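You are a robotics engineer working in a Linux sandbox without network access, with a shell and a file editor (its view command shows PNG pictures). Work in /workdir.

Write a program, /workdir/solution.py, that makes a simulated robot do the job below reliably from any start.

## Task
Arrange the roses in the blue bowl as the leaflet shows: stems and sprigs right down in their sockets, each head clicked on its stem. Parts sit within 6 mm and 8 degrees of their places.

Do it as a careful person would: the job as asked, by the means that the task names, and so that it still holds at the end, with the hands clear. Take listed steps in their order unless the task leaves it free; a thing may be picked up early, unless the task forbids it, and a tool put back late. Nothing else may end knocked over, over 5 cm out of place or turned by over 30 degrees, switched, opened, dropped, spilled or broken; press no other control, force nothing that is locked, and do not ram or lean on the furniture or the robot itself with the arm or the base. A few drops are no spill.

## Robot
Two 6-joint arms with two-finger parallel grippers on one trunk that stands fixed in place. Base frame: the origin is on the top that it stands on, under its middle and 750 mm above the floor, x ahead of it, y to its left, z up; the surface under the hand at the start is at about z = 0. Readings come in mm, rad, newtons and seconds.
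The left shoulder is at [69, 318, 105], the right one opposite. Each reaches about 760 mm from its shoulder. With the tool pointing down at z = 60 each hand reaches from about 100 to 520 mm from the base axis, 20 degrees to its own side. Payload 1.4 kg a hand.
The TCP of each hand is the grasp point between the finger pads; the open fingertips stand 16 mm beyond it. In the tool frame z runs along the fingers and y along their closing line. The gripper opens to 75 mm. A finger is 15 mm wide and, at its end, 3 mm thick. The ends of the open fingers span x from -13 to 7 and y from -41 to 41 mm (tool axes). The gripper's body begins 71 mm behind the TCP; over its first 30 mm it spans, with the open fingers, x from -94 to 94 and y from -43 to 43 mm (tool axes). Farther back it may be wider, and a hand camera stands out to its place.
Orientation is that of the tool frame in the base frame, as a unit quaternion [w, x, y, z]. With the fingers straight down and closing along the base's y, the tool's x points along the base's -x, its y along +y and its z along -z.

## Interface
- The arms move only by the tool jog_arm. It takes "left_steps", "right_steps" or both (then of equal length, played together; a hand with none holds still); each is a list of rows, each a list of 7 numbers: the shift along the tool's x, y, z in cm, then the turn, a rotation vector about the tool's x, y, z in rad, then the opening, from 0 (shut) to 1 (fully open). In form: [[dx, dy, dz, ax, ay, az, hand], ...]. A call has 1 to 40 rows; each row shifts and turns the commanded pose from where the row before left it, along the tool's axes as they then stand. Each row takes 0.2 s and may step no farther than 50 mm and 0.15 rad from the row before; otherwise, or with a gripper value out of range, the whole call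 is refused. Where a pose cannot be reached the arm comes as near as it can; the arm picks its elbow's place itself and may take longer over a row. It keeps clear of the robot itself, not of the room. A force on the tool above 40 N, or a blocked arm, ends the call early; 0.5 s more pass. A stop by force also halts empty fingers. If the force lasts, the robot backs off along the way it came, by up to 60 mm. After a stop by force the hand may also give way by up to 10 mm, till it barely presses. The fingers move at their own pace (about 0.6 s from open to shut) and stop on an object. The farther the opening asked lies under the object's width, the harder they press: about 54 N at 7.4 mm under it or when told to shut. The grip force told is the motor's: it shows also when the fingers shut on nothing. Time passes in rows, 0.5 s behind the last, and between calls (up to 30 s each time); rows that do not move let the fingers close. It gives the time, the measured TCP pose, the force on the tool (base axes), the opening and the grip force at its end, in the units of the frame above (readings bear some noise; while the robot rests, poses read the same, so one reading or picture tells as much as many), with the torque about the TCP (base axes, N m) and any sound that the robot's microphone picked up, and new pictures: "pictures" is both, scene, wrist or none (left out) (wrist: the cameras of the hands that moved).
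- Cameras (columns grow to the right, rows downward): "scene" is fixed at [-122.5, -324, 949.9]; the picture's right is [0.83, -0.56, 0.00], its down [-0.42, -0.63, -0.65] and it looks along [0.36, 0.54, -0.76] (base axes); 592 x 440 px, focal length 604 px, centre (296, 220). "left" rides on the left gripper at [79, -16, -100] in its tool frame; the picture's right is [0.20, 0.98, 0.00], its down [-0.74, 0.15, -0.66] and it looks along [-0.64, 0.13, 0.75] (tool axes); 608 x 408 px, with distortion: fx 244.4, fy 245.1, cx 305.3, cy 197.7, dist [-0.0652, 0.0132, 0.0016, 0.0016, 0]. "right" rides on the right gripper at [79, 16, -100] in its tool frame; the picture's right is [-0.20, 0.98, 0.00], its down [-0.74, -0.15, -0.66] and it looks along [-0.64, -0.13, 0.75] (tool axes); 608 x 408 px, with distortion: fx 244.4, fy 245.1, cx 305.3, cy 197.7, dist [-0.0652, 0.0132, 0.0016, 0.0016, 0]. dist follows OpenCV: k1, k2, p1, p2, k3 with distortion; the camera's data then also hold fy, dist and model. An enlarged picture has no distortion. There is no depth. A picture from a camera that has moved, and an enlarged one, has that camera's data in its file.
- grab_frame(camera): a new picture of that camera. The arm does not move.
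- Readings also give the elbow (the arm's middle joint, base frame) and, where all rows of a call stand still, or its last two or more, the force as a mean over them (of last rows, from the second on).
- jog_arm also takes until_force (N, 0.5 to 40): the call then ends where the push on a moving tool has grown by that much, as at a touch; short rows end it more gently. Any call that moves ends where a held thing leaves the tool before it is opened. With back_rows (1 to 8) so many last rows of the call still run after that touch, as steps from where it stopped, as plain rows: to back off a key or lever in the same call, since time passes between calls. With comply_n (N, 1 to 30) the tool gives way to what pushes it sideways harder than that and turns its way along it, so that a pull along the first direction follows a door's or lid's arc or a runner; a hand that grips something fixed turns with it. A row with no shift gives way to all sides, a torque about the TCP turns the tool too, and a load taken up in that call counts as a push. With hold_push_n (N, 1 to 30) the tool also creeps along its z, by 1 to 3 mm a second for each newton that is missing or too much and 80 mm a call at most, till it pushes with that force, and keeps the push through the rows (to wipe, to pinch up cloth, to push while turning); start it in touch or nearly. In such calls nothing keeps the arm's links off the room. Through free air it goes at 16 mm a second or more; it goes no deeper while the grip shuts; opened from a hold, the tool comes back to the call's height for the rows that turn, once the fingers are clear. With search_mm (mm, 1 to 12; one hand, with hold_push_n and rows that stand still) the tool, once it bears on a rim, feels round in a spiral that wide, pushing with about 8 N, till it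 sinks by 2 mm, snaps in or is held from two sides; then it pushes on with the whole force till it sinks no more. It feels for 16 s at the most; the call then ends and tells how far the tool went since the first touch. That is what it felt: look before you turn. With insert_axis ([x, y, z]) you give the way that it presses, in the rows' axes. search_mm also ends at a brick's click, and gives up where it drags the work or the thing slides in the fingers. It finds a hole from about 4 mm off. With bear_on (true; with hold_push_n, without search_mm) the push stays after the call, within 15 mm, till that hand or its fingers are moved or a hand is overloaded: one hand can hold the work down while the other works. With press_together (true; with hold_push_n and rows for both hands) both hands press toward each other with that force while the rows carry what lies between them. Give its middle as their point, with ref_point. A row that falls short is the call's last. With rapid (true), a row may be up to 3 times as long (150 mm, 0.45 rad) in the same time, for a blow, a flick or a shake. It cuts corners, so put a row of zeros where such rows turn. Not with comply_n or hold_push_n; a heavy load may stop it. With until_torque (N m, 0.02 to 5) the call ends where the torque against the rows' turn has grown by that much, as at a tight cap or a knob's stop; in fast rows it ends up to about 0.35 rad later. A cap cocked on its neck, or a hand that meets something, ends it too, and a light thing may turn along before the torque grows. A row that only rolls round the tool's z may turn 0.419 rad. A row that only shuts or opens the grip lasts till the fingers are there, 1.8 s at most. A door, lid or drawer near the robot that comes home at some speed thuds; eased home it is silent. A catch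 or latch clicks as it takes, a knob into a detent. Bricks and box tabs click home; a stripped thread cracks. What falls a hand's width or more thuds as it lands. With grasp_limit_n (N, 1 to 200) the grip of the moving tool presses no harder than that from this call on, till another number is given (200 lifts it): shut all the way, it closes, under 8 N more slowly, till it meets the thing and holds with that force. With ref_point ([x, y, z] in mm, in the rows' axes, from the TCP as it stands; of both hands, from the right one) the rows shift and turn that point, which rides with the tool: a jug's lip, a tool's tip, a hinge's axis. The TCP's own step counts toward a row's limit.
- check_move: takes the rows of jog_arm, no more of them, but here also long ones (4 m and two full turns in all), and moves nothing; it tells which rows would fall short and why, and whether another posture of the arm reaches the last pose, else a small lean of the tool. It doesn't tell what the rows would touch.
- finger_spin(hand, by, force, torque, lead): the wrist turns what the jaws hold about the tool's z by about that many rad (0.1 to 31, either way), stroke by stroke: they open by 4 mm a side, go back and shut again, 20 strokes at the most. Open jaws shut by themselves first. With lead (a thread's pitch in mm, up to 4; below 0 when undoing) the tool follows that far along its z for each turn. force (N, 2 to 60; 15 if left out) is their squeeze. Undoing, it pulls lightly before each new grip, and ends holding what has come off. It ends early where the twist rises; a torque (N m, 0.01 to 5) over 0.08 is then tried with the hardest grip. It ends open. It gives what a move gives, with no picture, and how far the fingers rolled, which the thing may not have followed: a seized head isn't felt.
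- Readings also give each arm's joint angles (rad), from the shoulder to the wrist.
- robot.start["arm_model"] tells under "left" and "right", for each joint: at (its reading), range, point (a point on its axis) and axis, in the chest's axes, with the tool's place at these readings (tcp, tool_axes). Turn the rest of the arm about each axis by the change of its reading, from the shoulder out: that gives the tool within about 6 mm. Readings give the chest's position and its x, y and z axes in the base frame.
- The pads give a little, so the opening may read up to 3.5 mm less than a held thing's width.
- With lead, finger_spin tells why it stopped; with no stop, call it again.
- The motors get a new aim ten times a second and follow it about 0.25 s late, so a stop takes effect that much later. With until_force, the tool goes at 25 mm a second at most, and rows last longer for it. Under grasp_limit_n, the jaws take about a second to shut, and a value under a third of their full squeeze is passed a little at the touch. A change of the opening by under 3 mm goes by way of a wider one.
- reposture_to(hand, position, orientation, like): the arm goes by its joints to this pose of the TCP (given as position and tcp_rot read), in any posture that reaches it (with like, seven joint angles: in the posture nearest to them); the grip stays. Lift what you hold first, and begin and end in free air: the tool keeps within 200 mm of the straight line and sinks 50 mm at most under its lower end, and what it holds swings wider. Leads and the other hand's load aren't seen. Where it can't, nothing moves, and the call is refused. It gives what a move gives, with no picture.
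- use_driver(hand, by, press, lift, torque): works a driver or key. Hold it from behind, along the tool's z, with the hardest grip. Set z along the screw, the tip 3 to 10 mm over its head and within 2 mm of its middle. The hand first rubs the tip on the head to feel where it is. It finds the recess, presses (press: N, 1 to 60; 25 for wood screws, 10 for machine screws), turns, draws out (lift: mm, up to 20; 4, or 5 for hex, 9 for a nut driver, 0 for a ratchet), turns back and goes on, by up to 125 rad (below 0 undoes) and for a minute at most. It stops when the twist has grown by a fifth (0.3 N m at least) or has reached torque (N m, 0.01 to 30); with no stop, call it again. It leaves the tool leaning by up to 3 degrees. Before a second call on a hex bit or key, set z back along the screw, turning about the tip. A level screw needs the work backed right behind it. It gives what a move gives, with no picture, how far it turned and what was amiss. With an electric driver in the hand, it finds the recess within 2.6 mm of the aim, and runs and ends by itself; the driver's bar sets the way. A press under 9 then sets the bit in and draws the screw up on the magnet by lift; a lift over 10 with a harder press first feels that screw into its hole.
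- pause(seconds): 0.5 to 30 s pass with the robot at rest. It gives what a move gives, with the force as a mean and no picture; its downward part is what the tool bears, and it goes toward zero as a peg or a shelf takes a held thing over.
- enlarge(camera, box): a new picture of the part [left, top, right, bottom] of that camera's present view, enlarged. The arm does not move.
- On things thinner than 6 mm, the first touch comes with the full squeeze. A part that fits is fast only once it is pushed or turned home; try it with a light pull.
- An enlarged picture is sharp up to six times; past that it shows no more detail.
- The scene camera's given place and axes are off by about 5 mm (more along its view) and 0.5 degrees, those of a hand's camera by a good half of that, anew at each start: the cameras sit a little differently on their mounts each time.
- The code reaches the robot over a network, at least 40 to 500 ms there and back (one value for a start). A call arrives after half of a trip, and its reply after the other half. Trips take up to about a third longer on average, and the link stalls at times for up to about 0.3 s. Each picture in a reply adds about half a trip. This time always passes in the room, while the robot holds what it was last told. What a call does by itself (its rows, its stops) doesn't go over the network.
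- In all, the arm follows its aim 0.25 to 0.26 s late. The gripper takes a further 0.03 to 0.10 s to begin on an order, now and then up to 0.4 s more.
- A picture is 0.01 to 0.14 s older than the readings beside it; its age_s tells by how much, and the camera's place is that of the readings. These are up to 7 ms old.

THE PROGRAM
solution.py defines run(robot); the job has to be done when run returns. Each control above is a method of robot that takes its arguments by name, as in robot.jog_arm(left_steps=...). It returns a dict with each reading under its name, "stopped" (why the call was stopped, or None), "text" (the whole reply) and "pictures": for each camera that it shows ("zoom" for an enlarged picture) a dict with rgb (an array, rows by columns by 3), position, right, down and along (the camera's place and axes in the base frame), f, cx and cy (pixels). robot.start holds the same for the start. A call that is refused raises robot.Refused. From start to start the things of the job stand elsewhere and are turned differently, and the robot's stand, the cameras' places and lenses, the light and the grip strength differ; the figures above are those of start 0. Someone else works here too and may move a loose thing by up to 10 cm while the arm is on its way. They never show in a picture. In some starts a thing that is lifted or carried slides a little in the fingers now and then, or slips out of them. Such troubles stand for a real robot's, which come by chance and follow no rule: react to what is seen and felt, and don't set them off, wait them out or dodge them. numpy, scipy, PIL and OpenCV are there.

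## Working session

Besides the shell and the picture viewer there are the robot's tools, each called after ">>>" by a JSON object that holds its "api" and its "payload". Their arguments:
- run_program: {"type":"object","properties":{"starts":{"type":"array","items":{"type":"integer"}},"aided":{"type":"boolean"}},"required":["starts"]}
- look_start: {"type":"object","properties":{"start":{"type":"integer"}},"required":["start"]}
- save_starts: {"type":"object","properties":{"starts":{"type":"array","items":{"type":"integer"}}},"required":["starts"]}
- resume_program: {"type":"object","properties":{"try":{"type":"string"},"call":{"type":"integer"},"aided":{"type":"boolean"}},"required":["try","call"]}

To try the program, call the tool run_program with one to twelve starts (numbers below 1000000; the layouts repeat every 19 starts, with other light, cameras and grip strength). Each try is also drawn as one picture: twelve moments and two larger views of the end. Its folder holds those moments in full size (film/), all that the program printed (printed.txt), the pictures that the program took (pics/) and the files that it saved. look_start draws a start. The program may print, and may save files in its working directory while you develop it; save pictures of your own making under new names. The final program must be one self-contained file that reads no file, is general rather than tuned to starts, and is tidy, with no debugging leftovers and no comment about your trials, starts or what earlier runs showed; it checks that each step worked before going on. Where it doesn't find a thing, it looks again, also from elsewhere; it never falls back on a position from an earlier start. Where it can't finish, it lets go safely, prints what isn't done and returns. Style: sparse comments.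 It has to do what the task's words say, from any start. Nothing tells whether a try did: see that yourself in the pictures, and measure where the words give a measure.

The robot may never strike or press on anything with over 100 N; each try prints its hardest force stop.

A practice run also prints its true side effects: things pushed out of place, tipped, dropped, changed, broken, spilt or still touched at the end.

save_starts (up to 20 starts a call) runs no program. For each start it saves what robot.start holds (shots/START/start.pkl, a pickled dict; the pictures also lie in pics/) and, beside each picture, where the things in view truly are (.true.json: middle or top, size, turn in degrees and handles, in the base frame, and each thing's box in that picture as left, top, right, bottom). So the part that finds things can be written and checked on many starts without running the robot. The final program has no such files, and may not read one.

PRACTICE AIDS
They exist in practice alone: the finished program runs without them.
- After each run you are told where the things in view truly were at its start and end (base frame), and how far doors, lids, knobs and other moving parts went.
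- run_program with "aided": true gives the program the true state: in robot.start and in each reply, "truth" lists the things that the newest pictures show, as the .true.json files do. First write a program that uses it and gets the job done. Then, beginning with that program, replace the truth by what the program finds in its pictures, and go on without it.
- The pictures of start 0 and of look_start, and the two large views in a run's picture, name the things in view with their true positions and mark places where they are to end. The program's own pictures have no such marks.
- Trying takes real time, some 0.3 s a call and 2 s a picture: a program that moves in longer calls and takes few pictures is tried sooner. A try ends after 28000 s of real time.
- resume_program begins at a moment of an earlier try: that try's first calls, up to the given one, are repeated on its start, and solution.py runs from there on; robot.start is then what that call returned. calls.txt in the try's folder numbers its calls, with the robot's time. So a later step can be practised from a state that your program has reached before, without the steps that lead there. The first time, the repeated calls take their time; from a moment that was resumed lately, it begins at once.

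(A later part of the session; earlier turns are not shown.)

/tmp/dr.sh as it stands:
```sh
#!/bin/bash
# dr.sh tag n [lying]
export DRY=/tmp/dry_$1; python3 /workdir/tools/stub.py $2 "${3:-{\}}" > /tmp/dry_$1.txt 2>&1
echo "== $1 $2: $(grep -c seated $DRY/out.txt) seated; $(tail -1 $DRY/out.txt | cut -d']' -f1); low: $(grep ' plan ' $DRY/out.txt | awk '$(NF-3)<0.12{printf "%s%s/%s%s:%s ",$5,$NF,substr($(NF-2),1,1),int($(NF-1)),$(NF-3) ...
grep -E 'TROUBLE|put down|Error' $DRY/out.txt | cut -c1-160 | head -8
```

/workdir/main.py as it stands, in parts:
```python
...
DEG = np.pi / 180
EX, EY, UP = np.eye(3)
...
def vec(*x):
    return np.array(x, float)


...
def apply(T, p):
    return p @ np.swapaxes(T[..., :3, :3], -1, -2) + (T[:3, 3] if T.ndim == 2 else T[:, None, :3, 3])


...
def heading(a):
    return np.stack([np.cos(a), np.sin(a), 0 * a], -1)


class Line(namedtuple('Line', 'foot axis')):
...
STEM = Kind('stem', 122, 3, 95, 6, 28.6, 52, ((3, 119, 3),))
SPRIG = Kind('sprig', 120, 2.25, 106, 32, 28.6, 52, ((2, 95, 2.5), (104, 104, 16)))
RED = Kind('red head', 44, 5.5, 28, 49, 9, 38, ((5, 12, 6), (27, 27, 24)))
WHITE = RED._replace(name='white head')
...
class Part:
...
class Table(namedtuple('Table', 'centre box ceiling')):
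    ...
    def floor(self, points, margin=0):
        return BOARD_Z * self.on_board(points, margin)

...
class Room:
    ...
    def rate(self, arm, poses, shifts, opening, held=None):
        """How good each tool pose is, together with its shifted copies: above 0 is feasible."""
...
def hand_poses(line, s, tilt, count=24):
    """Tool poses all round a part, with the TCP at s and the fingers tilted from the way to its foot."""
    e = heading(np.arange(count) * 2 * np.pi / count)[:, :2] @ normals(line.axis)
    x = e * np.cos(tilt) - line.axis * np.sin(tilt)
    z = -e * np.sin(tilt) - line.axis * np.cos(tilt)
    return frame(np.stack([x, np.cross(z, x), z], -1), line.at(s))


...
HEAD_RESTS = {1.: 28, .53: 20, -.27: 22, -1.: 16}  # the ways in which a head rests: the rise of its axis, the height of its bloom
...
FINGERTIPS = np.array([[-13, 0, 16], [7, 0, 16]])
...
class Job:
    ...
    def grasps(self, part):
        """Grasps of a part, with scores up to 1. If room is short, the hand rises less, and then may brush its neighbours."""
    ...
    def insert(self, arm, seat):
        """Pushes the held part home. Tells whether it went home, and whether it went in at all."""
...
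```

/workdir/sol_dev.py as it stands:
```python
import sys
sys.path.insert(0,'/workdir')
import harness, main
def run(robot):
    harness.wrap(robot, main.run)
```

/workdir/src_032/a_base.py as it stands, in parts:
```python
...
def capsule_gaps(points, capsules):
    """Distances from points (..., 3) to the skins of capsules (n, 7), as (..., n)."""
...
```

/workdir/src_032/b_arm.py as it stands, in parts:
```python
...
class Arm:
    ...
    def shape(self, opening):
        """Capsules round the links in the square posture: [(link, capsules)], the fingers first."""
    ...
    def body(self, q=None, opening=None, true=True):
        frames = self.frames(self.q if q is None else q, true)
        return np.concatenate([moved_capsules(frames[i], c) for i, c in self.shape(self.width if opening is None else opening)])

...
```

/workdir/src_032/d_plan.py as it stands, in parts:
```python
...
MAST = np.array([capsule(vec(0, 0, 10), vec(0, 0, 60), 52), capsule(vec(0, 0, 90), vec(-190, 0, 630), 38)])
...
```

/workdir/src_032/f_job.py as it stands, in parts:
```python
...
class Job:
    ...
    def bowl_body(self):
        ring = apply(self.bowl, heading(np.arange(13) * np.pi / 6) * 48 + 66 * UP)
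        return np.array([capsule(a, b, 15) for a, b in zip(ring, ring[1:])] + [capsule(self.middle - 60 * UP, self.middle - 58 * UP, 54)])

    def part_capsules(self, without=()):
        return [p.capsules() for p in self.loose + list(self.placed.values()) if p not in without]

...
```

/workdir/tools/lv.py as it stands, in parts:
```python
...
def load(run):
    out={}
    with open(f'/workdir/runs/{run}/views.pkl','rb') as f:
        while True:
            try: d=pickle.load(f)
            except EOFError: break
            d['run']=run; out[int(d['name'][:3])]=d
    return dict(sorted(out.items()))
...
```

View /tmp/m515.png

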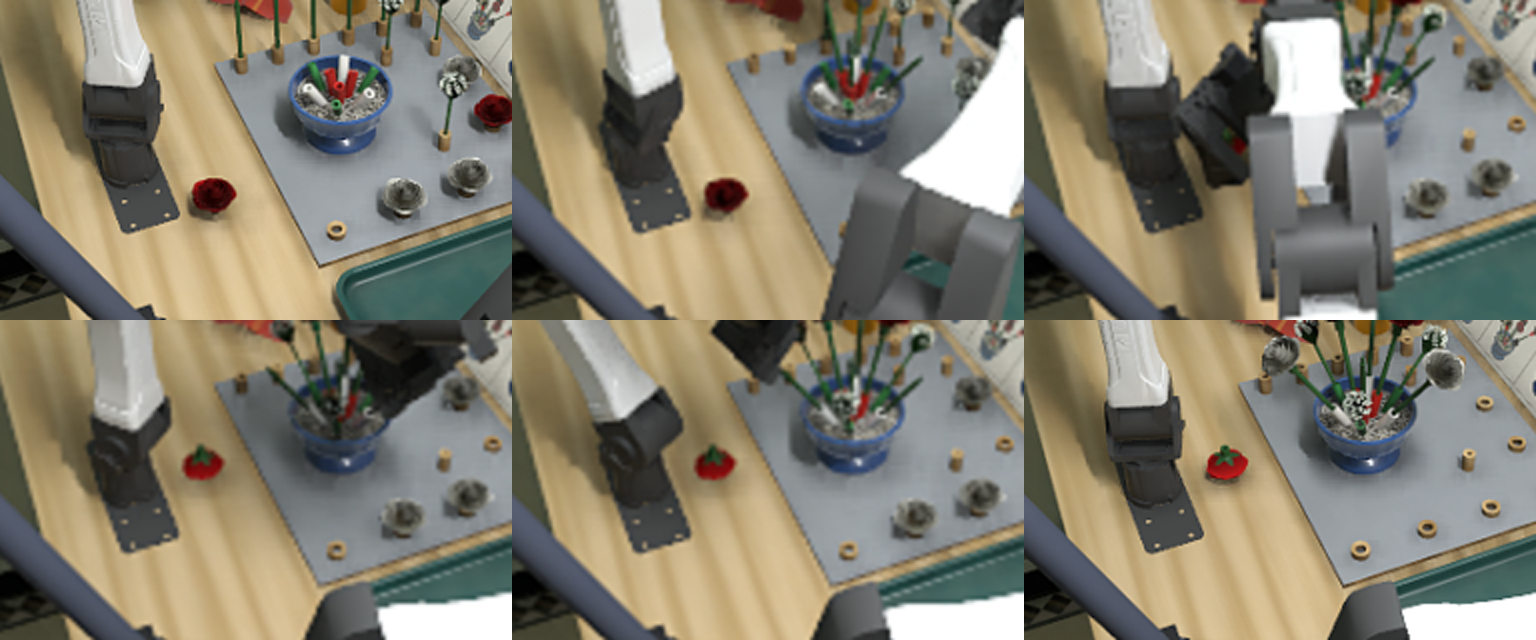

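```bash
cd /workdir; cat src/e_find.py; cat sol_resume.py
```

```text
# ---------------------------------------------------------------- finding parts

PETALS = np.array([(12, 6), (17, 13), (26, 24), (33, 21), (38, 16), (43, 9)], float)
HEAD_COLOURS = {RED: 'crimson', WHITE: 'pale'}
BLOOM_START = 88.5  # where a sprig grows 12 mm wide
RESTING = {STEM: 0., SPRIG: .13}  # the rise of a lying rod's axis
HEAD_RESTS = {1.: 28, .53: 20, -.27: 22, -1.: 16}  # the ways in which a head rests: the rise of its axis, the height of its bloom


def best_line(score, line, pivot, spread, tilt):
    """The line near this one with the highest score(points at the pivot, axes), by a random search that narrows."""
    random = np.random.default_rng(0)
    middles, axes = line.at(pivot)[None], line.axis[None]
    for width in .65 ** np.arange(7):
        parents = random.integers(len(middles), size=300)
        middles = np.r_[middles, middles[parents] + random.normal(0, width, (300, 3)) * spread]
        axes = np.r_[axes, unit(axes[parents] + random.normal(0, width, (300, 3)) * tilt)]
        scores = score(middles, axes)
        keep = np.argsort(-scores)[:20]
        middles, axes = middles[keep], axes[keep]
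    return scores.max(), Line(middles[0] - pivot * axes[0], axes[0])


def match_head(views, part, spread, tilt):
    """The line near the part's on which a head's outline and neck best match the views, with a score up to 1."""
    s, r = PETALS.T - [[part.kind.grip], [0]]
    sights = [unit(part.spot - view.eye) for view in views]
    rings = [heading(np.arange(20) * np.pi / 10)[:, :2] @ normals(sight) for sight in sights]
    seen = [view.sees(part.spot + 23 * ring) for view, ring in zip(views, rings)]

    def score(middles, axes):
        total = np.zeros(len(axes))
        for view, sight, ring, shown in zip(views, sights, rings, seen):
            if shown.sum() > 4:
                out, image = ring[shown], getattr(view, HEAD_COLOURS[part.kind])
                a = (axes @ out.T)[..., None]
                k = np.argmax(s * a + r * np.sqrt(1 - a * a), -1)[..., None]
                rim = middles[:, None] + s[k] * axes[:, None] + r[k] * unit(out - a * axes[:, None])
                total += sum(-np.sign(d) * view.sample(image, view.pixel(rim + d * out)).sum(1) for d in (-4.5, -1.5, 1.5, 4.5)) / 2
                bare = np.clip((axes @ sight + .6) * 5, 0, 1) * shown.mean()
                total += 4 * bare * (view.sample(view.green, view.pixel(middles - (part.kind.grip - 6) * axes)) - .25)
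        return total / max(np.sum(seen), 12) - .4 * abs(axes[:, 2] - part.line.axis[2])

    return best_line(score, part.line, part.kind.grip, spread, tilt)


def resting_head(views, kind, spot, floor):
    """The best match near a spot for a head that rests on the floor in any way, and its score."""
    tries = []
    for rise, height in HEAD_RESTS.items():
        axis = vec(np.sqrt(1 - rise ** 2), 0, rise)
        part = Part(kind, Line(np.r_[spot[:2], floor + height] - kind.grip * axis, axis))
        score, line = match_head(views, part, vec(5, 5, 1), 1.5 * (abs(rise) < 1))
        tries.append((score - .07 * (rise < 1), Part(kind, line)))
    LOG('head', kind.name, spot, np.array([t[0] for t in tries]))  #dev
    return max(tries, key=lambda t: t[0])


class Survey:
    """Views that vote on what is at a point. Pixels that a known thing explains do not count."""

    def __init__(self, views, solids, known, table):
        self.views, self.solids, self.table = views, solids, table
        low, high = (20, table.centre[1] - 340, 2), (table.centre[0] + 220, table.centre[1] + 270, 140)
        self.ranges = [view.open_range(np.concatenate([view.screens, solids])) for view in views]
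        self.grid = np.stack(np.meshgrid(*(np.arange(a, b, 3, np.float32) for a, b in zip(low, high)), indexing='ij'), -1)
        self.plane = self.grid[:, :, 0] * [1, 1, 0]
        self.explain(known)

    def explain(self, capsules):
        for view, reach in zip(self.views, self.ranges):
            reach[np.isfinite(view.open_range(widened(capsules, 4)))] = 0

    def poll(self, points, colour):
        flat = np.float32(points).reshape(-1, 3)
        votes, count = np.zeros((2, len(flat)), np.float32)
        for view, reach in zip(self.views, self.ranges):
            c = (flat - np.float32(view.eye)) @ np.float32(view.pose[:3, :3])
            u, v = np.rint(c[:, :2] * (view.f / np.maximum(c[:, 2:], 1)) + np.float32(view.centre)).astype(np.int32).T
            k = np.flatnonzero((u >= 0) & (v >= 0) & (u < view.size[0]) & (v < view.size[1]))
            k = k[np.einsum('ij,ij->i', c[k], c[k]) < reach[v[k], u[k]] ** 2]
            votes[k] += getattr(view, colour)[v[k], u[k]]
            count[k] += 1
        return (votes / np.maximum(count + .3, 3)).reshape(points.shape[:-1])

    def blobs(self, votes, size, least):
        """The places on the plane where votes stand out in a patch, the strongest first."""
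        blobs = cv2.GaussianBlur(votes, (0, 0), size) - .7 * cv2.GaussianBlur(votes, (0, 0), 2.5 * size)
        peaks = (blobs == maximum_filter(blobs, 4 * size - 1)) & (blobs > least)
        peaks &= self.plane[..., 0] < self.table.centre[0] + BOARD[1, 0] + 2
        return self.plane[peaks][np.argsort(-blobs[peaks])]

    def holders(self):
        """Capsules round the wooden tubes and rings on the board."""
        votes = self.poll(self.plane + 14 * UP, 'wood')
        spots = self.blobs(votes * (cv2.GaussianBlur(votes, (0, 0), 5) < .42), 2, .33)
        spots = spots[self.table.on_board(spots, 5)]
        tall = self.poll(spots[:, None] + np.outer([15, 29], UP), 'wood').min(1) > .66
        return np.c_[spots, spots + np.outer(np.where(tall, 25, 8), UP), np.full(len(spots), 10)]

    def heads(self, kind, most):
        level = self.plane + (self.table.floor(self.plane) + 23)[..., None] * UP
        spots = self.blobs(self.poll(level, HEAD_COLOURS[kind]) ** 2, 4, .07)[:most + 3]
        found = [resting_head(self.views, kind, spot, self.table.floor(spot)) for spot in spots]
        parts = [part for score, part in sorted(found, key=lambda f: -f[0]) if score > (.36 if kind is RED else .28)]
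        return [part for part in parts if capsule_gaps(part.spot, self.solids).min() > 5][:most]

    def rods(self, wanted, spare):
        """Stems and sprigs, so many of each. Upright ones are sought first, then those that lie flat, then those that lean."""
        points, found, most = self.grid.reshape(-1, 3), [], sum(wanted.values()) and sum(wanted.values()) + spare
        votes, steps = self.poll(points, 'stalk'), np.arange(-32, 33, 4.)
        alive = np.flatnonzero(votes > .3)
        for directions, top, least in ((UP[None], 140, .37), (heading(np.arange(36) * 5 * DEG), 24, .55), (sphere(700)[:350], 140, .55)):
            untried = points[:, 2] < top
            for _ in range(most + 4):
                seeds = points[alive[votes[alive] * untried[alive] > least]]
                if len(found) == most or not len(seeds):
                    break
                seeds = seeds[::len(seeds) * len(directions) // 140000 + 1]
                index = (seeds[:, None, None] + directions[:, None] * steps[:, None] - points[0]) / 3
                runs = map_coordinates((votes * untried).reshape(self.grid.shape[:3]), np.moveaxis(index, -1, 0), order=0).mean(2)
                i, j = np.unravel_index(runs.argmax(), runs.shape)
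                if runs[i, j] < least:
                    break
                line = Line(seeds[i], directions[j])
                lacking = wanted - Counter(part.kind for part in found)
                score, part = self.rod_along(line, wanted if len(directions) == 1 or not lacking else lacking)
                LOG('rod', runs[i, j], score, part.kind.name, part.line.foot, part.line.axis)  #dev
                twin = any(other.line.gap(part.line.at(vec(35, 85))).max() < 14 and norm(other.spot - part.spot) < 90 for other in found)
                gap = capsule_gaps(part.line.at(50), self.solids).min()
                borne = gap > 0 if len(directions) == 1 else part.bottom < 35 or gap < 60
                if score > least + .05 and borne and not twin:
                    found.append(part)
                    self.explain(part.capsules())
                    votes[alive] = self.poll(points[alive], 'stalk')
                untried[alive] &= capsule_gaps(points[alive], capsule(*line.at(vec(-70, 70)), 9)[None])[:, 0] > 0
        return found

    def follow(self, line, spread, tilt, steps=np.arange(-35, 36, 5.), weights=1):
        """The line near this one with the most votes at the steps along it."""
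        def votes(middles, axes):
            return (self.poll(middles[:, None] + axes[:, None] * (steps - steps.mean())[:, None], 'stalk') * weights).mean(1)

        return best_line(votes, line, steps.mean(), spread, tilt)[1]

    def rod_along(self, line, kinds):
        """The stem or sprig that best matches the votes along a line, with a score up to 1."""
        flat, feet = line.axis[2] == 0, product(np.arange(-130, 131, 2.), (1, -1))
        if line.axis[2] == 1:
            line, feet = self.follow(Line(np.r_[line.foot[:2], BOARD_Z], UP), vec(2, 2, 0), 0, np.arange(30, 101, 5.)), [(0, 1)]
        else:
            line = self.follow(line, 2, vec(.08, .08, .03 if flat else .08))
        t = np.arange(-280, 281, 2.)
        ring = line.at(t)[:, None] + 10 * heading(np.arange(8) * np.pi / 4)[:, :2] @ normals(line.axis)
        core, skin, bloom = self.poll(line.at(t), 'stalk'), self.poll(ring, 'stalk').mean(1), self.poll(ring, 'bloom').mean(1)
        tries = []
        for foot, way in feet:
            def mean(values, a, b):
                return values[abs((t - foot) * way - (a + b) / 2) <= (b - a) / 2].mean()

            score = mean(core, 24, 84) - mean(skin, 30, 70) + .25 * (mean(core, 2, 20) - mean(core, -20, -4) - mean(core, 126, 142))
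            score += min(0, line.at(vec(foot, foot + 120 * way))[:, 2].min() + 3) / 30
            bushy = mean(bloom, 96, 116) - mean(bloom, 30, 70)
            found = Line(line.at(foot), way * line.axis)
            tries += [(score + .3 * mean(core, 102, 120) - .3 * bushy, Part(STEM, found)), (score + .1 + .5 * bushy, Part(SPRIG, found))]
        score, part = max(tries, key=lambda t: t[0] - .3 * (not kinds[t[1].kind]))
        return score, self.laid(part) if flat else part

    def laid(self, part):
        """The rod as it rests on the board or the table."""
        kind, (foot, axis), steps = part.kind, part.line, np.arange(-14, 88, 4.)
        line = Line(np.r_[foot[:2], self.table.floor(part.line.at(50)) + kind.radius], unit(unit(axis * [1, 1, 0]) + RESTING[kind] * UP))
        return Part(kind, self.follow(line, vec(3, 3, 0), vec(.04, .04, 0), steps, np.sign(steps)))


# ---------------------------------------------------------------- measuring parts

def sight_foot(view, part, reach):
    """Marks for the lower end of a held part."""
    line, radius = part.line, part.kind.radius
    if part.kind in HEADS:
        marks = trace_rod(view, line, radius, (1, 7), reach, swing=.2)
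        marks = [(s, side, offset, .3) for s, side, offset, _ in marks]
    else:
        marks = trace_rod(view, line, radius, (5, 60), reach)
    return marks and marks + end_mark(view, line, aligned(line, marks), 0, -1, reach + 2, radius)


def sight_stem(view, line):
    """Marks for the upper end of a stem in its socket."""
    marks = trace_rod(view, line, STEM.radius, (78, 111), 7, swing=.1)
    return marks and marks + end_mark(view, line, aligned(line, marks), STEM.length, 1, 4, 0, width=.5)


def rod_shows(view, line):
    """How green it is, up to 1, where a rod would stand out of its socket; None if the view does not tell."""
    points = line.at(np.linspace(36, 84, 13))
    strip = points[:, None] + np.outer(np.arange(-2.5, 2.6), unit(np.cross(line.axis, view.eye - line.foot)))
    clear = view.sees(points) & view.plain(strip).all(1)
    if clear.sum() < 5 or abs(unit(view.eye - points[6]) @ line.axis) > .85:
        return None
    return view.sample(np.clip(2 * view.green, view.stalk, 1), view.pixel(strip[clear])).mean(0).max()


def sight_loose(view, part):
    """A loose part's line, corrected by a close view, or None if it is not there."""
    line, kind = part.line, part.kind
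    if kind in HEADS:
        score, line = match_head([view], part, vec(5, 5, 0), 0)
        LOG('sight', score, line.foot - part.line.foot)  #dev
        return line if score > .2 and norm(line.foot - part.line.foot) < 14 else None
    reach, swing = (10, .08) if part.upright else (16, .25)
    marks = trace_rod(view, line, kind.radius, (30, 108 if kind is STEM else 80), reach, swing=swing)
    if not marks:
        return None
    line = aligned(line, marks)
    LOG('sight', line.at(kind.grip) - part.spot)  #dev
    if part.upright:
        return Line(line.at(kind.grip) - kind.grip * part.line.axis, part.line.axis)
    ends = [(0, -1, .5), (STEM.length, 1, .5) if kind is STEM else (BLOOM_START, -1, 6)]
    slides = [t - s for s, way, width in ends for t in [rod_end(view, line, s, way, 14, width=width)] if t is not None]
    LOG('slides', slides)  #dev
    return line.slid(np.mean(slides) if slides and np.ptp(slides) < 9 else 0)


def peg_first(view, line):
    """Whether the line of a stem starts at its thin peg instead of its foot; None if the view does not tell."""
    side, evidence = unit(np.cross(line.axis, view.eye - line.foot)), 0
    for s, way in ((0, -1), (STEM.length, 1)):
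        end = rod_end(view, line, s, way, 12, width=.5)
        if end is not None and view.sees(line.at(end - way * vec(0, 6, 19))).all():
            points = line.at(end - way * vec(3, 4.5, 6, 13, 16, 19))[:, None] + np.outer(np.arange(-4.5, 4.6, .25), side)
            tip, shaft = view.sample(view.green, view.pixel(points)).reshape(2, -1).mean(1)
            evidence += way * np.clip(tip / (shaft + .01) - .78, -.25, .25)
            LOG('peg', s, end, tip, shaft, evidence)  #dev
    return bool(evidence > 0) if abs(evidence) > .08 else None
import sys, pickle
sys.path.insert(0,'/workdir')
import harness, main
PKL='/workdir/runs/018_start120/job411.pkl'; START=120
def run(robot):
    real=robot.start; st=pickle.load(open('/workdir/shots/%d/start.pkl'%START,'rb'))
    class R:
        start=st; Refused=robot.Refused
        def __getattr__(s,n): return getattr(robot,n)
    def go(r):
        job=pickle.load(open(PKL,'rb')); job.robot=r; job.sure=False; job.anchored=getattr(job,'anchored',False)
        for a in job.arms: a.robot=r
        f=main.Arm.follow; n=[2]
        def follow(self,way):
            n[0]-=1
            return True if n[0]>=0 else f(self,way)
        fb=job.find_bowl; job.find_bowl=lambda: job.__dict__.pop('find_bowl')
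        main.Arm.follow=follow; main.Job=lambda r:job
        if not job.anchored:
            shift=-main.np.mean([a.params[9:12] for a in job.arms],0)*[1,1,0]
            job.placed={k:p.moved(main.screw(shift)) for k,p in job.placed.items()}; job.anchor()
        import builtins; harness.pickle=type('P',(),{'dump':staticmethod(lambda o,f: None if type(o).__name__=='Job' else pickle.dump(o,f))})
        main.run(r)
    harness.wrap(R(), go)
```

```bash
cd /workdir/runs/032_start515; ls pics | grep png | awk -F_ '$1<430' | tail -60 | tr '\n' ' '; echo; cat pics/411_zoom.json | tr -d '\n ' | cut -c1-400; echo; awk '$4=="enlarge" && $1<=420' calls.txt | wc -l;  ls pics | grep png | wc -l; grep -c enlarge calls.txt; ls pics | grep png | sort -n | tail -2
```

```text
174_zoom.png 178_zoom.png 182_zoom.png 183_zoom.png 184_zoom.png 194_zoom.png 195_zoom.png 200_zoom.png 211_zoom.png 212_zoom.png 216_zoom.png 218_zoom.png 219_zoom.png 222_zoom.png 231_zoom.png 232_zoom.png 235_zoom.png 246_zoom.png 247_zoom.png 251_zoom.png 252_zoom.png 262_zoom.png 263_zoom.png 266_zoom.png 276_zoom.png 277_zoom.png 281_zoom.png 282_zoom.png 292_zoom.png 293_zoom.png 296_zoom.png 312_zoom.png 313_zoom.png 317_zoom.png 318_zoom.png 328_zoom.png 329_zoom.png 333_zoom.png 345_zoom.png 346_zoom.png 349_zoom.png 350_zoom.png 351_zoom.png 359_zoom.png 360_zoom.png 364_zoom.png 373_zoom.png 374_zoom.png 378_zoom.png 379_zoom.png 388_zoom.png 389_zoom.png 394_zoom.png 406_zoom.png 407_zoom.png 410_zoom.png 411_zoom.png 417_zoom.png 418_zoom.png 422_zoom.png 
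{"position":[299.8,-94.0,357.1],"right":[-0.7958,0.289,-0.532],"down":[-0.5519,0.0153,0.8338],"along":[0.2491,0.9572,0.1474],"f":1345.8,"cx":-469.3,"cy":711.5,"age_s":0.075}

116
598
595
1605_zoom.png
1606_zoom.png
```

```bash
cd /workdir/runs/032_start515; python3 - <<'EOF'
import cv2, numpy as np, glob, os, json
calls=[l.split() for l in open('calls.txt')]
en=[(int(c[0]),float(c[1])) for c in calls if c[3]=='enlarge']
pics=sorted([p for p in glob.glob('pics/*_zoom.png')],key=lambda p:int(os.path.basename(p).split('_')[0]))
print(len(en),len(pics))
sel=[(e,p) for e,p in zip(en,pics) if e[0] in (376,393,396,405,406,411,417,418,422)]
out=[]
for e,p in sel:
    im=cv2.resize(cv2.imread(p),(500,340)); j=json.load(open(p[:-3]+'json'))
    cv2.putText(im,'%d %.0fs %s'%(e[0],e[1],np.round(j['position']).astype(int)),(5,20),0,.6,(0,255,255),2); out.append(im)
cv2.imwrite('/tmp/m515b.png',np.vstack([np.hstack(out[i:i+3]) for i in (0,3,6)]))
EOF
```

```text
595 595
```

View /tmp/m515b.png

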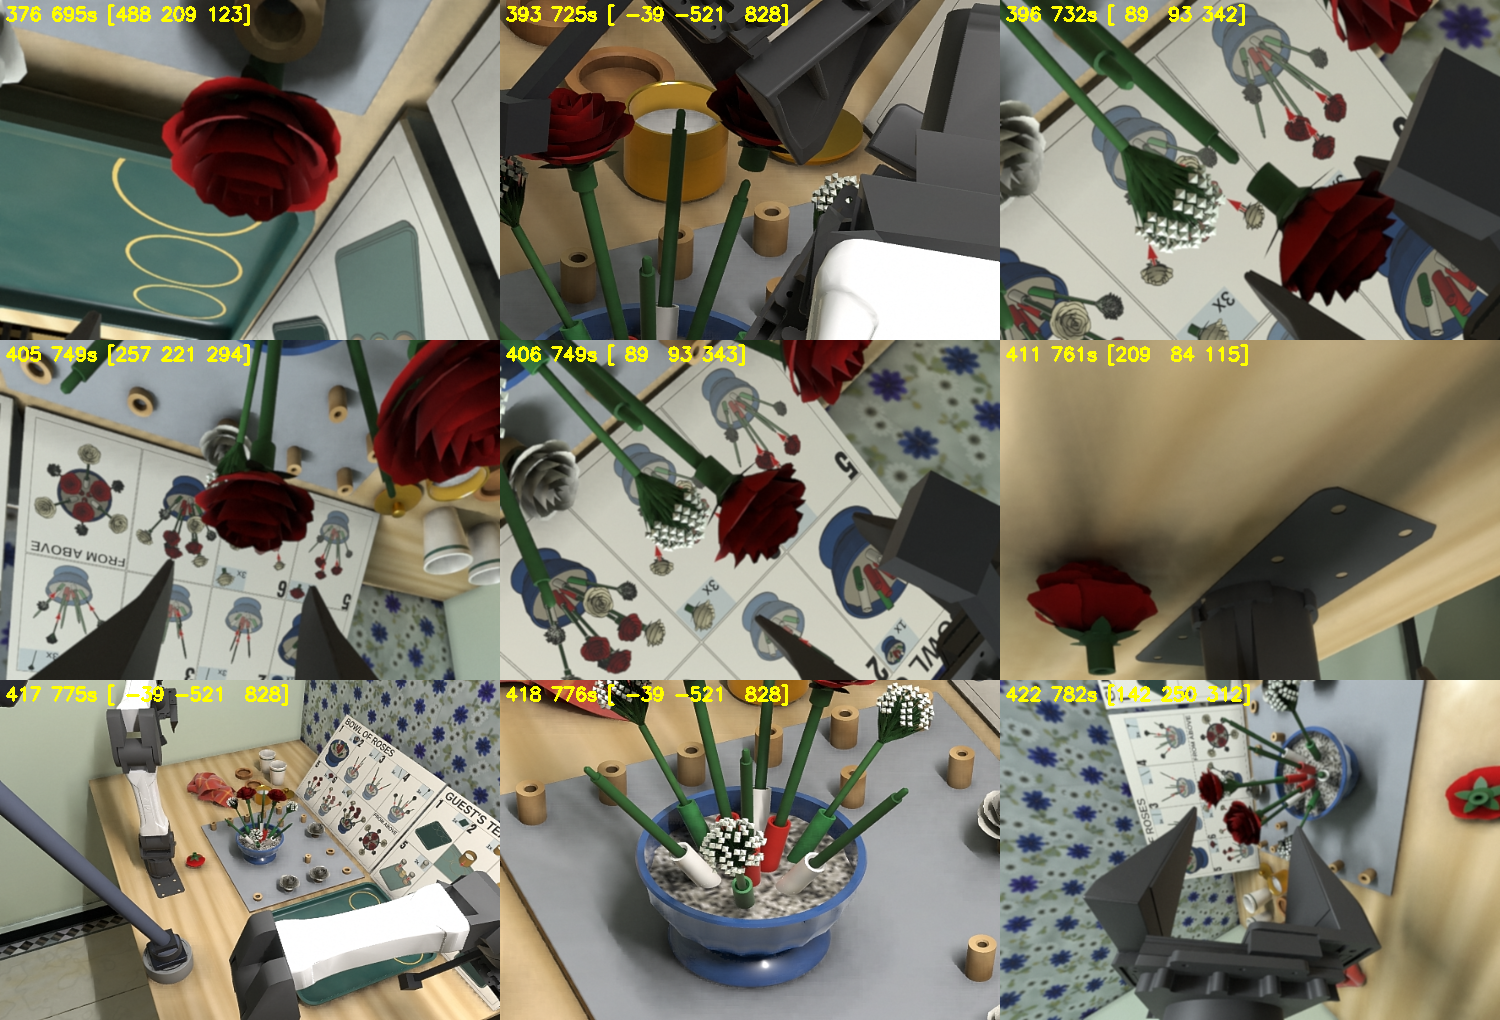

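```bash
cd /workdir; cat tools/stub.py; ls runs/029_start327 | grep job | tr '\n' ' '; ls shots | tr '\n' ' '
```

```text
import sys,os,shutil; sys.path.insert(0,'/workdir'); DRY=os.environ.get('DRY','/tmp/dry'); shutil.rmtree(DRY,True); os.makedirs(DRY); os.chdir(DRY)
import pickle,json,runpy,numpy as np,main as M,harness as H
from main import *
class Stub:
    class Refused(Exception): pass
    def __init__(s,n):
        s.start=pickle.load(open(f'/workdir/shots/{n}/start.pkl','rb')); s.start['truth']=json.load(open(f'/workdir/shots/{n}/pics/000_scene.true.json'))['things']
        s.a={h:M.Arm(s,h) for h in('left','right')}; s.T={h:a.fk(a.q) for h,a in s.a.items()}; s.r=dict(s.start); s.r['text']='clock: 0'; s.r['heard']='snap'; s.r['stopped']=None; s.w={}
    def jog_arm(s,**k):
        for h,a in s.a.items():
            for row in k.get(h+'_steps',[]):
                row=np.array(row); assert M.norm(row[:3])<=5 and M.norm(row[3:6])<=.15,row; s.T[h]=s.T[h]@M.frame(M.rot(row[3:6]),row[:3]*10); s.r[h+'_gripper_width']=row[6]*75 if row[6] else s.w[h]; s.r['clock']+=.2
            q=np.zeros(7); q[a.JOINTS]=a.ik(s.T[h])*a.sign+a.SQUARE; s.r[h+'_joint angles']=q; s.r[h+'_position']=s.T[h][:3,3]
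        s.r['clock']+=.7
        return dict(s.r)
    def pause(s,**k): return dict(s.r)
    def check_move(s,**k): return {'text':'every row is in reach'}
    def enlarge(s,camera,box): return {'pictures':{'zoom':s.start['pictures'][camera]}}
st=Stub(int(sys.argv[1]))
def fix(self,view,rough=0):
    if view.arm: view.arm.fixes.append(0)
    return True
Job.fix=fix; Job.anchor=lambda j:None
def marks(v,l): 
    side=unit(np.cross(l.axis,v.eye-l.foot)); return [(0,side,0,.2),(50,side,0,.2)]
M.sight_foot=lambda v,p,r:marks(v,p.line); M.sight_stem=marks; M.sight_loose=lambda v,p:p.line; M.peg_first=lambda *a:False; M.SAVE=lambda *a:0
Job.check=lambda j,a,slot:M.LOG('seated',slot[0].name,slot[1]); Job.audit=lambda *a:None
T=st.start['truth']; stm=[t['centre'] for t in T if t['name']=='rose stem']; B=vec(min(x[0] for x in stm)+75,stm[0][1]-155,0)
def fb(self):
    if self.bowl is None: self.bowl=frame(p=B); self.table=Table(self.middle,self.middle[:2] + [[-400, -230], [200, 210]],165)
Job.find_bowl=fb
LYING=eval(sys.argv[2]) if len(sys.argv)>2 else {}
class FS:
    def __init__(s,*a): pass
    def rods(s,n,k):
        out=[]
        for t in T:
            k={'rose stem':STEM,'green sprig':SPRIG,'red rose head':RED,'white rose head':WHITE}.get(t['name'])
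            if k: out.append(Part(k,Line(vec(*t['centre'])-UP*k.length/2,UP)))
        for i,(f,a) in LYING.items(): out[i].line=Line(B+f,unit(vec(*a)))
        return out
    def heads(s,*a): return []
    def holders(s):
        tall=[B+(-75+52*k,155,0) for k in range(6)]+[B+(180,86,0),B+(110,93,0),B+(105,-80,0)]
        low=[B+(179,-152,0),B+(179,-69,0),B+(13,-152,0),B+(96,-152,0),B+(179,14,0)]
        return np.array([capsule(p,p+25*UP,10) for p in tall]+[capsule(p,p+8*UP,10) for p in low])
M.Survey=FS
Arm.bearing=lambda s,q,p,f:q
g=Job.grasp
def gr(self,plan): st.w[plan.arm.name]=plan.width; return g(self,plan)
Job.grasp=gr
runpy.run_path('/workdir/solution.py')['run'](st)
job065.pkl job092.pkl job126.pkl job155.pkl job190.pkl job228.pkl job262.pkl job295.pkl job323.pkl job350.pkl job379.pkl job404.pkl job434.pkl job462.pkl job495.pkl 0 1 10 106 11 12 120 13 14 15 16 17 18 2 200 201 202 203 204 205 206 207 208 209 210 211 212 213 214 215 216 217 218 219 220 221 222 223 224 225 226 227 228 229 230 231 232 233 234 235 236 237 238 239 240 241 242 243 244 245 246 247 248 249 250 251 252 253 254 255 256 257 258 3 4 5 6 7 8 9 
```

>>> {"api": "save_starts", "payload": {"starts": [515]}}

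```text
shots/515: start.pkl, pics/000_scene.true.json, pics/000_right.true.json, pics/000_left.true.json
```

```bash
cd /workdir; nproc; cp sol_dev.py solution.py; /tmp/dr.sh g515 515; cp final_032.py solution.py; grep ' plan ' /tmp/dry_g515/out.txt | cut -c1-120; ls /tmp/dry_g515 | grep job | tr '\n' ' '; python3 - <<'EOF'
import pickle,json,numpy as np
for n in list(range(19))+[515]:
    s=pickle.load(open(f'shots/{n}/start.pkl','rb')); T=json.load(open(f'shots/{n}/pics/000_scene.true.json'))['things']
    stm=[t['centre'] for t in T if t['name']=='rose stem']; B=(min(x[0] for x in stm)+75,stm[0][1]-155)
    red=min([t['centre'] for t in T if t['name']=='red rose head'],key=lambda c:c[0])
    print(n,np.round(B),np.round(red),[np.round(np.array(s['arm_model'][h]['point'][0])+s['chest position']) for h in ('left','right')])
EOF
```

```text
2
== g515 515: 15 seated; [413 542s cpu67; low:  w: 
[57 64s cpu8] plan stem [242. 411.   8.] 0.56 left 36.00 0
[80 93s cpu14] plan stem [294. 411.   8.] 0.69 left 36.00 2
[103 118s cpu16] plan stem [346. 411.   8.] 0.69 left 36.00 1
[126 145s cpu21] plan stem [398. 411.   8.] 0.20 left 44.00 5
[158 191s cpu26] plan stem [450. 411.   8.] 0.62 left 36.00 3
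[181 220s cpu28] plan stem [502. 411.   8.] 0.44 left 28.00 4
[204 250s cpu33] plan sprig [497. 342.   8.] 0.17 left 52.00 6
[229 279s cpu37] plan sprig [427. 349.   8.] 0.63 left 28.00 8
[254 310s cpu42] plan sprig [422. 176.   8.] 0.58 left 28.00 7
[281 353s cpu48] plan red head [496. 187.   8.] 0.67 left 44.00 0
[302 377s cpu52] plan red head [497.  82.   8.] 0.53 left 44.00 2
[323 407s cpu54] plan red head [134. 196.   0.] 0.14 left 20.00 1
[344 438s cpu59] plan white head [330. 104.   8.] 0.60 left 52.00 5
[367 475s cpu63] plan white head [496. 270.   8.] 0.72 left 44.00 3
[388 502s cpu65] plan white head [413. 104.   8.] 0.32 left 12.00 4
job057.pkl job080.pkl job103.pkl job126.pkl job158.pkl job181.pkl job204.pkl job229.pkl job254.pkl job281.pkl job302.pkl job323.pkl job344.pkl job367.pkl job388.pkl 0 [317. 206.] [146.  67.  22.] [array([ 60., 300.,  64.]), array([  60., -300.,   64.])]
1 [317. 256.] [156. 151.  22.] [array([ 60., 300.,  64.]), array([  60., -300.,   64.])]
2 [317. 256.] [134. 196.  22.] [array([ 60., 300.,  64.]), array([  60., -300.,   64.])]
3 [317. 206.] [116. 168.  22.] [array([ 60., 300.,  64.]), array([  60., -300.,   64.])]
4 [317. 256.] [191. 109.  17.] [array([ 60., 300.,  64.]), array([  60., -300.,   64.])]
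5 [317. 206.] [216.  89.  30.] [array([ 60., 300.,  64.]), array([  60., -300.,   64.])]
6 [267. 256.] [71. 89. 22.] [array([ 60., 300.,  64.]), array([  60., -300.,   64.])]
7 [317. 206.] [145. -21.  22.] [array([ 60., 300.,  64.]), array([  60., -300.,   64.])]
8 [317. 206.] [251.  88.  30.] [array([ 60., 300.,  64.]), array([  60., -300.,   64.])]
9 [267. 206.] [ 88. 125.  22.] [array([ 60., 300.,  64.]), array([  60., -300.,   64.])]
10 [317. 206.] [150.  94.  22.] [array([ 60., 300.,  64.]), array([  60., -300.,   64.])]
11 [317. 206.] [252. 101.  30.] [array([ 60., 300.,  64.]), array([  60., -300.,   64.])]
12 [317. 206.] [182. 232.  22.] [array([ 60., 300.,  64.]), array([  60., -300.,   64.])]
13 [267. 206.] [124.  99.  22.] [array([ 60., 300.,  64.]), array([  60., -300.,   64.])]
14 [317. 206.] [106. 149.  22.] [array([ 60., 300.,  64.]), array([  60., -300.,   64.])]
15 [317. 206.] [231. 103.  30.] [array([ 60., 300.,  64.]), array([  60., -300.,   64.])]
16 [317. 206.] [230.  81.  30.] [array([ 60., 300.,  64.]), array([  60., -300.,   64.])]
17 [317. 206.] [201.  70.  22.] [array([ 60., 300.,  64.]), array([  60., -300.,   64.])]
18 [317. 206.] [154.  98.  22.] [array([ 60., 300.,  64.]), array([  60., -300.,   64.])]
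515 [317. 256.] [134. 196.  22.] [array([ 60., 300.,  64.]), array([  60., -300.,   64.])]
```

```bash
cd /workdir; cp /tmp/dry_g515/job323.pkl /tmp/j515.pkl; cp /tmp/dry_g515/job057.pkl /tmp/j515_0.pkl; cat > tools/cover.py <<'EOF'
import sys,pickle,time; sys.path.insert(0,'/workdir')
import main as M; from main import *
M.LOG=lambda *a:0
np.set_printoptions(precision=2,suppress=True,linewidth=200)
def load(p='/tmp/j515.pkl'):
    job=pickle.load(open(p,'rb'))
    for k in list(job.placed): job.placed[k].kind=next(x for x in (STEM,SPRIG,RED,WHITE) if x.name==k[0].name)
    for q in job.loose: q.kind=next(x for x in (STEM,SPRIG,RED,WHITE) if x.name==q.kind.name)
    return job
def head(job,x,y,rise,turn=0):
    axis=heading(np.array(turn*DEG))*np.sqrt(1-rise**2)+rise*UP; f=job.table.floor(vec(x,y,0))
    return Part(RED,Line(vec(x,y,f+HEAD_RESTS[rise])-28*axis,axis))
EOF
cat > /tmp/c1.py <<'EOF'
import sys; sys.path.insert(0,'/workdir/tools')
from cover import *
job=load(); job.loose=[p for p in job.loose if p.kind is not RED]
print(job.table, job.arms[0].pivots, job.arms[0].limits)
for rise in (-1.,1.):
  part=head(job,150,290,rise); job.loose.append(part)
  print('now',[(round(p.score,3),p.arm.name) for p in job.grasps(part)][:5])
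  for arm in job.arms:
    room=job.room(arm,[part],False,10,0)
    for s,op in (((28,73),(28,62),(6,25)) if rise<0 else ((28,73),(28,62))):
        row=[]
        for tilt in (list(range(-180,-89,10))+list(range(90,180,10)) if rise<0 else range(-70,71,10)):
            poses=hand_poses(part.line,s,tilt*DEG,48)
            poses[:,2,3]+=np.maximum(0-apply(poses,FINGERTIPS)[...,2].min(1),0)
            sc=room.rate(arm,poses,np.outer([0,.5,1],34*UP),op)
            row.append('%d:%.0f'%(tilt,sc.max()))
        print(rise,arm.name,s,op,' '.join(row))
  job.loose.pop()
EOF
python3 /tmp/c1.py
```

```text
Table(centre=array([317., 256.,  85.]), box=array([[ 14., -38.],
       [542., 471.]]), ceiling=0) [[ 60.   299.8   64.  ]
 [ 79.96 299.8  104.9 ]
 [ 80.06 299.8  368.98]
 [324.97 299.8  428.9 ]
 [398.9  299.8  428.9 ]
 [434.28 299.8  428.9 ]] [[-3.02  2.58]
 [-1.54  2.06]
 [-1.05  1.48]
 [-1.54  1.54]
 [-1.48  1.48]
 [-2.06  2.06]]
now []
-1.0 left 28 73 -180:-5 -170:-5 -160:-2 -150:-5 -140:-1 -130:-17 -120:-62 -110:-84 -100:-100 -90:-112 90:-1 100:-1 110:-0 120:-0 130:-1 140:-0 150:-0 160:-1 170:-0
-1.0 left 28 62 -180:-5 -170:-5 -160:-2 -150:-5 -140:-1 -130:-17 -120:-62 -110:-84 -100:-100 -90:-112 90:-1 100:-1 110:-0 120:-0 130:-1 140:-0 150:-3 160:-1 170:-0
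-1.0 left 6 25 -180:-0 -170:-5 -160:-0 -150:-0 -140:-1 -130:-22 -120:-62 -110:-84 -100:-100 -90:-112 90:-1 100:-0 110:-1 120:-1 130:-0 140:4 150:5 160:6 170:-1
-1.0 right 28 73 -180:-104 -170:-104 -160:-104 -150:-104 -140:-2 -130:-3 -120:-5 -110:-18 -100:-71 -90:-4 90:-104 100:-17 110:-13 120:-6 130:-12 140:-8 150:-11 160:-36 170:-104
-1.0 right 28 62 -180:-104 -170:-104 -160:-104 -150:-104 -140:-2 -130:-3 -120:-5 -110:-18 -100:-71 -90:-4 90:-104 100:-17 110:-13 120:-6 130:-12 140:-8 150:-11 160:-36 170:-104
-1.0 right 6 25 -180:-104 -170:-104 -160:-104 -150:-104 -140:-16 -130:-6 -120:-3 -110:-27 -100:-3 -90:-4 90:-104 100:-17 110:-0 120:-6 130:-3 140:-8 150:-22 160:-41 170:-104
now []
1.0 left 28 73 -70:-0 -60:-0 -50:-1 -40:-0 -30:-1 -20:-2 -10:-0 0:-5 10:-5 20:-2 30:-5 40:-0 50:-20 60:-62 70:-84
1.0 left 28 62 -70:-0 -60:-0 -50:-1 -40:-0 -30:-0 -20:-2 -10:-0 0:-5 10:-5 20:-2 30:-5 40:-0 50:-20 60:-62 70:-84
1.0 right 28 73 -70:-13 -60:-6 -50:-12 -40:-8 -30:-11 -20:-36 -10:-104 0:-104 10:-104 20:-104 30:-104 40:-4 50:-15 60:-17 70:-37
1.0 right 28 62 -70:-13 -60:-6 -50:-12 -40:-8 -30:-11 -20:-36 -10:-104 0:-104 10:-104 20:-104 30:-104 40:-4 50:-15 60:-16 70:-37
```

```bash
cd /workdir; grep -l "not where it was" runs/*/printed.txt | tr '\n' ' '; echo; cat > /tmp/mv.py <<'EOF'
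import cv2, numpy as np, glob, os, json, sys
def get(run):
    os.chdir('/workdir/runs/'+run)
    calls=[l.split() for l in open('calls.txt')]
    en=[int(c[0]) for c in calls if c[3]=='enlarge']
    pics=sorted(glob.glob('pics/*_zoom.png'),key=lambda p:int(os.path.basename(p).split('_')[0]))
    pause=[int(c[0]) for c in calls if c[3]=='pause']
    k=[i for i,e in enumerate(en) if e>pause[1]][0]
    print(run,pause,en[k])
    a=cv2.imread(pics[0]); b=cv2.imread(pics[k]); c=cv2.imread(pics[k-1]); h,w=a.shape[:2]
    f=lambda i:cv2.resize(i[int(h*.15):int(h*.7),int(w*.2):int(w*.75)],(520,380),interpolation=cv2.INTER_CUBIC)
    return np.hstack([f(a),cv2.resize(c,(520,380)),f(b)])
cv2.imwrite('/tmp/mv.png',np.vstack([get(r) for r in sys.argv[1:]]))
EOF
python3 /tmp/mv.py 032_start521 030_start401
cat > /tmp/c2.py <<'EOF'
import sys; sys.path.insert(0,'/workdir/tools')
from cover import *
job=load(); job.loose=[p for p in job.loose if p.kind is not RED]; rise=float(sys.argv[1])
solid=np.concatenate([MAST,job.bowl_body()]+[a.body()[-3:] for a in job.arms]+job.part_capsules())
ys=range(380,-130,-30)
print('    '+' '.join('%4d'%y for y in ys))
for x in range(240,-10,-30):
    row=[]
    for y in ys:
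        part=head(job,x,y,rise,np.random.uniform(0,360))
        if capsule_gaps(part.spot,solid).min()<22: row.append('   #'); continue
        job.loose.append(part); g=job.grasps(part); job.loose.pop()
        b=max(g,key=lambda p:p.score,default=None)
        row.append('   .' if b is None else '%s%3d'%(b.arm.name[0],min(b.score*100,99)))
    print('%3d'%x,' '.join(row),flush=True)
EOF
(time python3 /tmp/c2.py 1 > /tmp/cov_up.txt) 2>&1 | grep real & (python3 /tmp/c2.py -1 > /tmp/cov_down.txt; python3 /tmp/c2.py -.27 > /tmp/cov_side.txt); wait; cat /tmp/cov_up.txt /tmp/cov_down.txt /tmp/cov_side.txt
```

```text
runs/011_start20/printed.txt runs/011_start21/printed.txt runs/011_start22/printed.txt runs/013_start28/printed.txt runs/013_start29/printed.txt runs/013_start39/printed.txt runs/013_start42/printed.txt runs/015_start48/printed.txt runs/015_start63/printed.txt runs/015_start65/printed.txt runs/017_start103/printed.txt runs/017_start104/printed.txt runs/018_start111/printed.txt runs/018_start120/printed.txt runs/029_start329/printed.txt runs/030_start401/printed.txt runs/031_start418/printed.txt runs/031_start436/printed.txt runs/032_start515/printed.txt runs/032_start521/printed.txt 
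032_start521 [7, 152] 159
030_start401 [7, 171] 178
real	0m29.850s
     380  350  320  290  260  230  200  170  140  110   80   50   20  -10  -40  -70 -100
240 l 41 l 60    .    .    .    .    . l 60 l 65 l 72 l 72 l 72 l 72 l 25    .    .    .
210 l 20 l 22 l  6 l  2    . l 33 l 60 l 72 l 72 l 72 l 72 l 72 l 72 l 39    .    .    .
180 l 28 l 18 l  1    .    . l 25 l 70 l 70 l 72 l 72 l 70 l 72 l 72 l 39    .    .    .
150 l  4    .    .    .    . l  1 r 29 l 60 l 71 l 72 l 72 l 72 l 72 l 39    .    .    .
120    #    #    #    #    #    #    # r 46 l 50 l 72 l 72 l 72 l 72 l 39    .    .    .
 90    #    #    #    #    #    #    # r 21 l 50 l 72 l 72 l 72 l 36    .    .    .    .
 60    #    #    #    #    #    #    #    . l 42 l 72 l 72 l 72    #    #    #    .    .
 30    #    #    #    #    #    #    # r  2 r 32 l 72    .    #    #    #    #    .    .
  0    #    #    #    #    #    #    # l 30 l 50 l 72 l 49    #    #    #    #    #    .
     380  350  320  290  260  230  200  170  140  110   80   50   20  -10  -40  -70 -100
240 l  0 l  0    .    .    .    .    . l  0 l  1 l  1 l  1 l  1 l  1    .    .    .    .
210 l  0 l  0    . l  0    . r  0 l  0 l  1 l  1 l  1 l  1 l  1 l  1    .    .    .    .
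180 l  0    .    .    .    . l  0 l  0 l  0 l  1 l  1 l  1 l  1 l  1    .    .    .    .
150    .    .    .    .    .    . r  0 r  0 l  1 l  1 l  1 l  1 l  1    .    .    .    .
120    .    .    #    #    .    .    . r  0 r  0 l  1 l  1 l  1 l  1    .    .    .    .
 90    #    #    #    #    #    #    # r  0 r  0 l  1 l  1 l  1 l  0    .    .    .    .
 60    #    #    #    #    #    #    #    . r  0 l  1 l  1 l  0    #    #    #    .    .
 30    #    #    #    #    #    #    #    . r  0 l  0    .    #    #    #    #    .    .
  0    .    .    #    #    .    .    .    . r  0 l  1 l  0    #    #    #    #    #    .
     380  350  320  290  260  230  200  170  140  110   80   50   20  -10  -40  -70 -100
240 l  1    .    .    .    .    . l  0 l  0 r 18 r  7 r 11 r  9    . l  1    .    .    .
210    . l  3 l 18 l  5    . l  8 l  1 l  1 r  8 r 13 l 11 r  0 r  0    .    .    .    .
180    . l  8 l 12    .    . l 11 l  0 r  4 l  5 l  5 r  9 r  9 r 16    .    .    .    .
150    .    .    .    .    .    . l  0 l  1 l  3 l 20 l 25 l  7 l  1    .    .    .    .
120    #    #    #    #    #    # l 12 l 23 l 12 l 14 l 27 r  3 l  4    .    .    .    .
 90    #    #    #    #    #    #    # r  1 l  0 l 11 l  3 l  1    .    .    .    .    .
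 60    #    #    #    #    #    #    #    . l  0 r  7 l  1    .    #    #    #    .    .
 30    #    #    #    #    #    #    #    . l  5 l  9 l  2    #    #    #    #    .    .
  0    #    #    #    #    #    #    .    .    .    .    .    #    #    #    #    #    .
```

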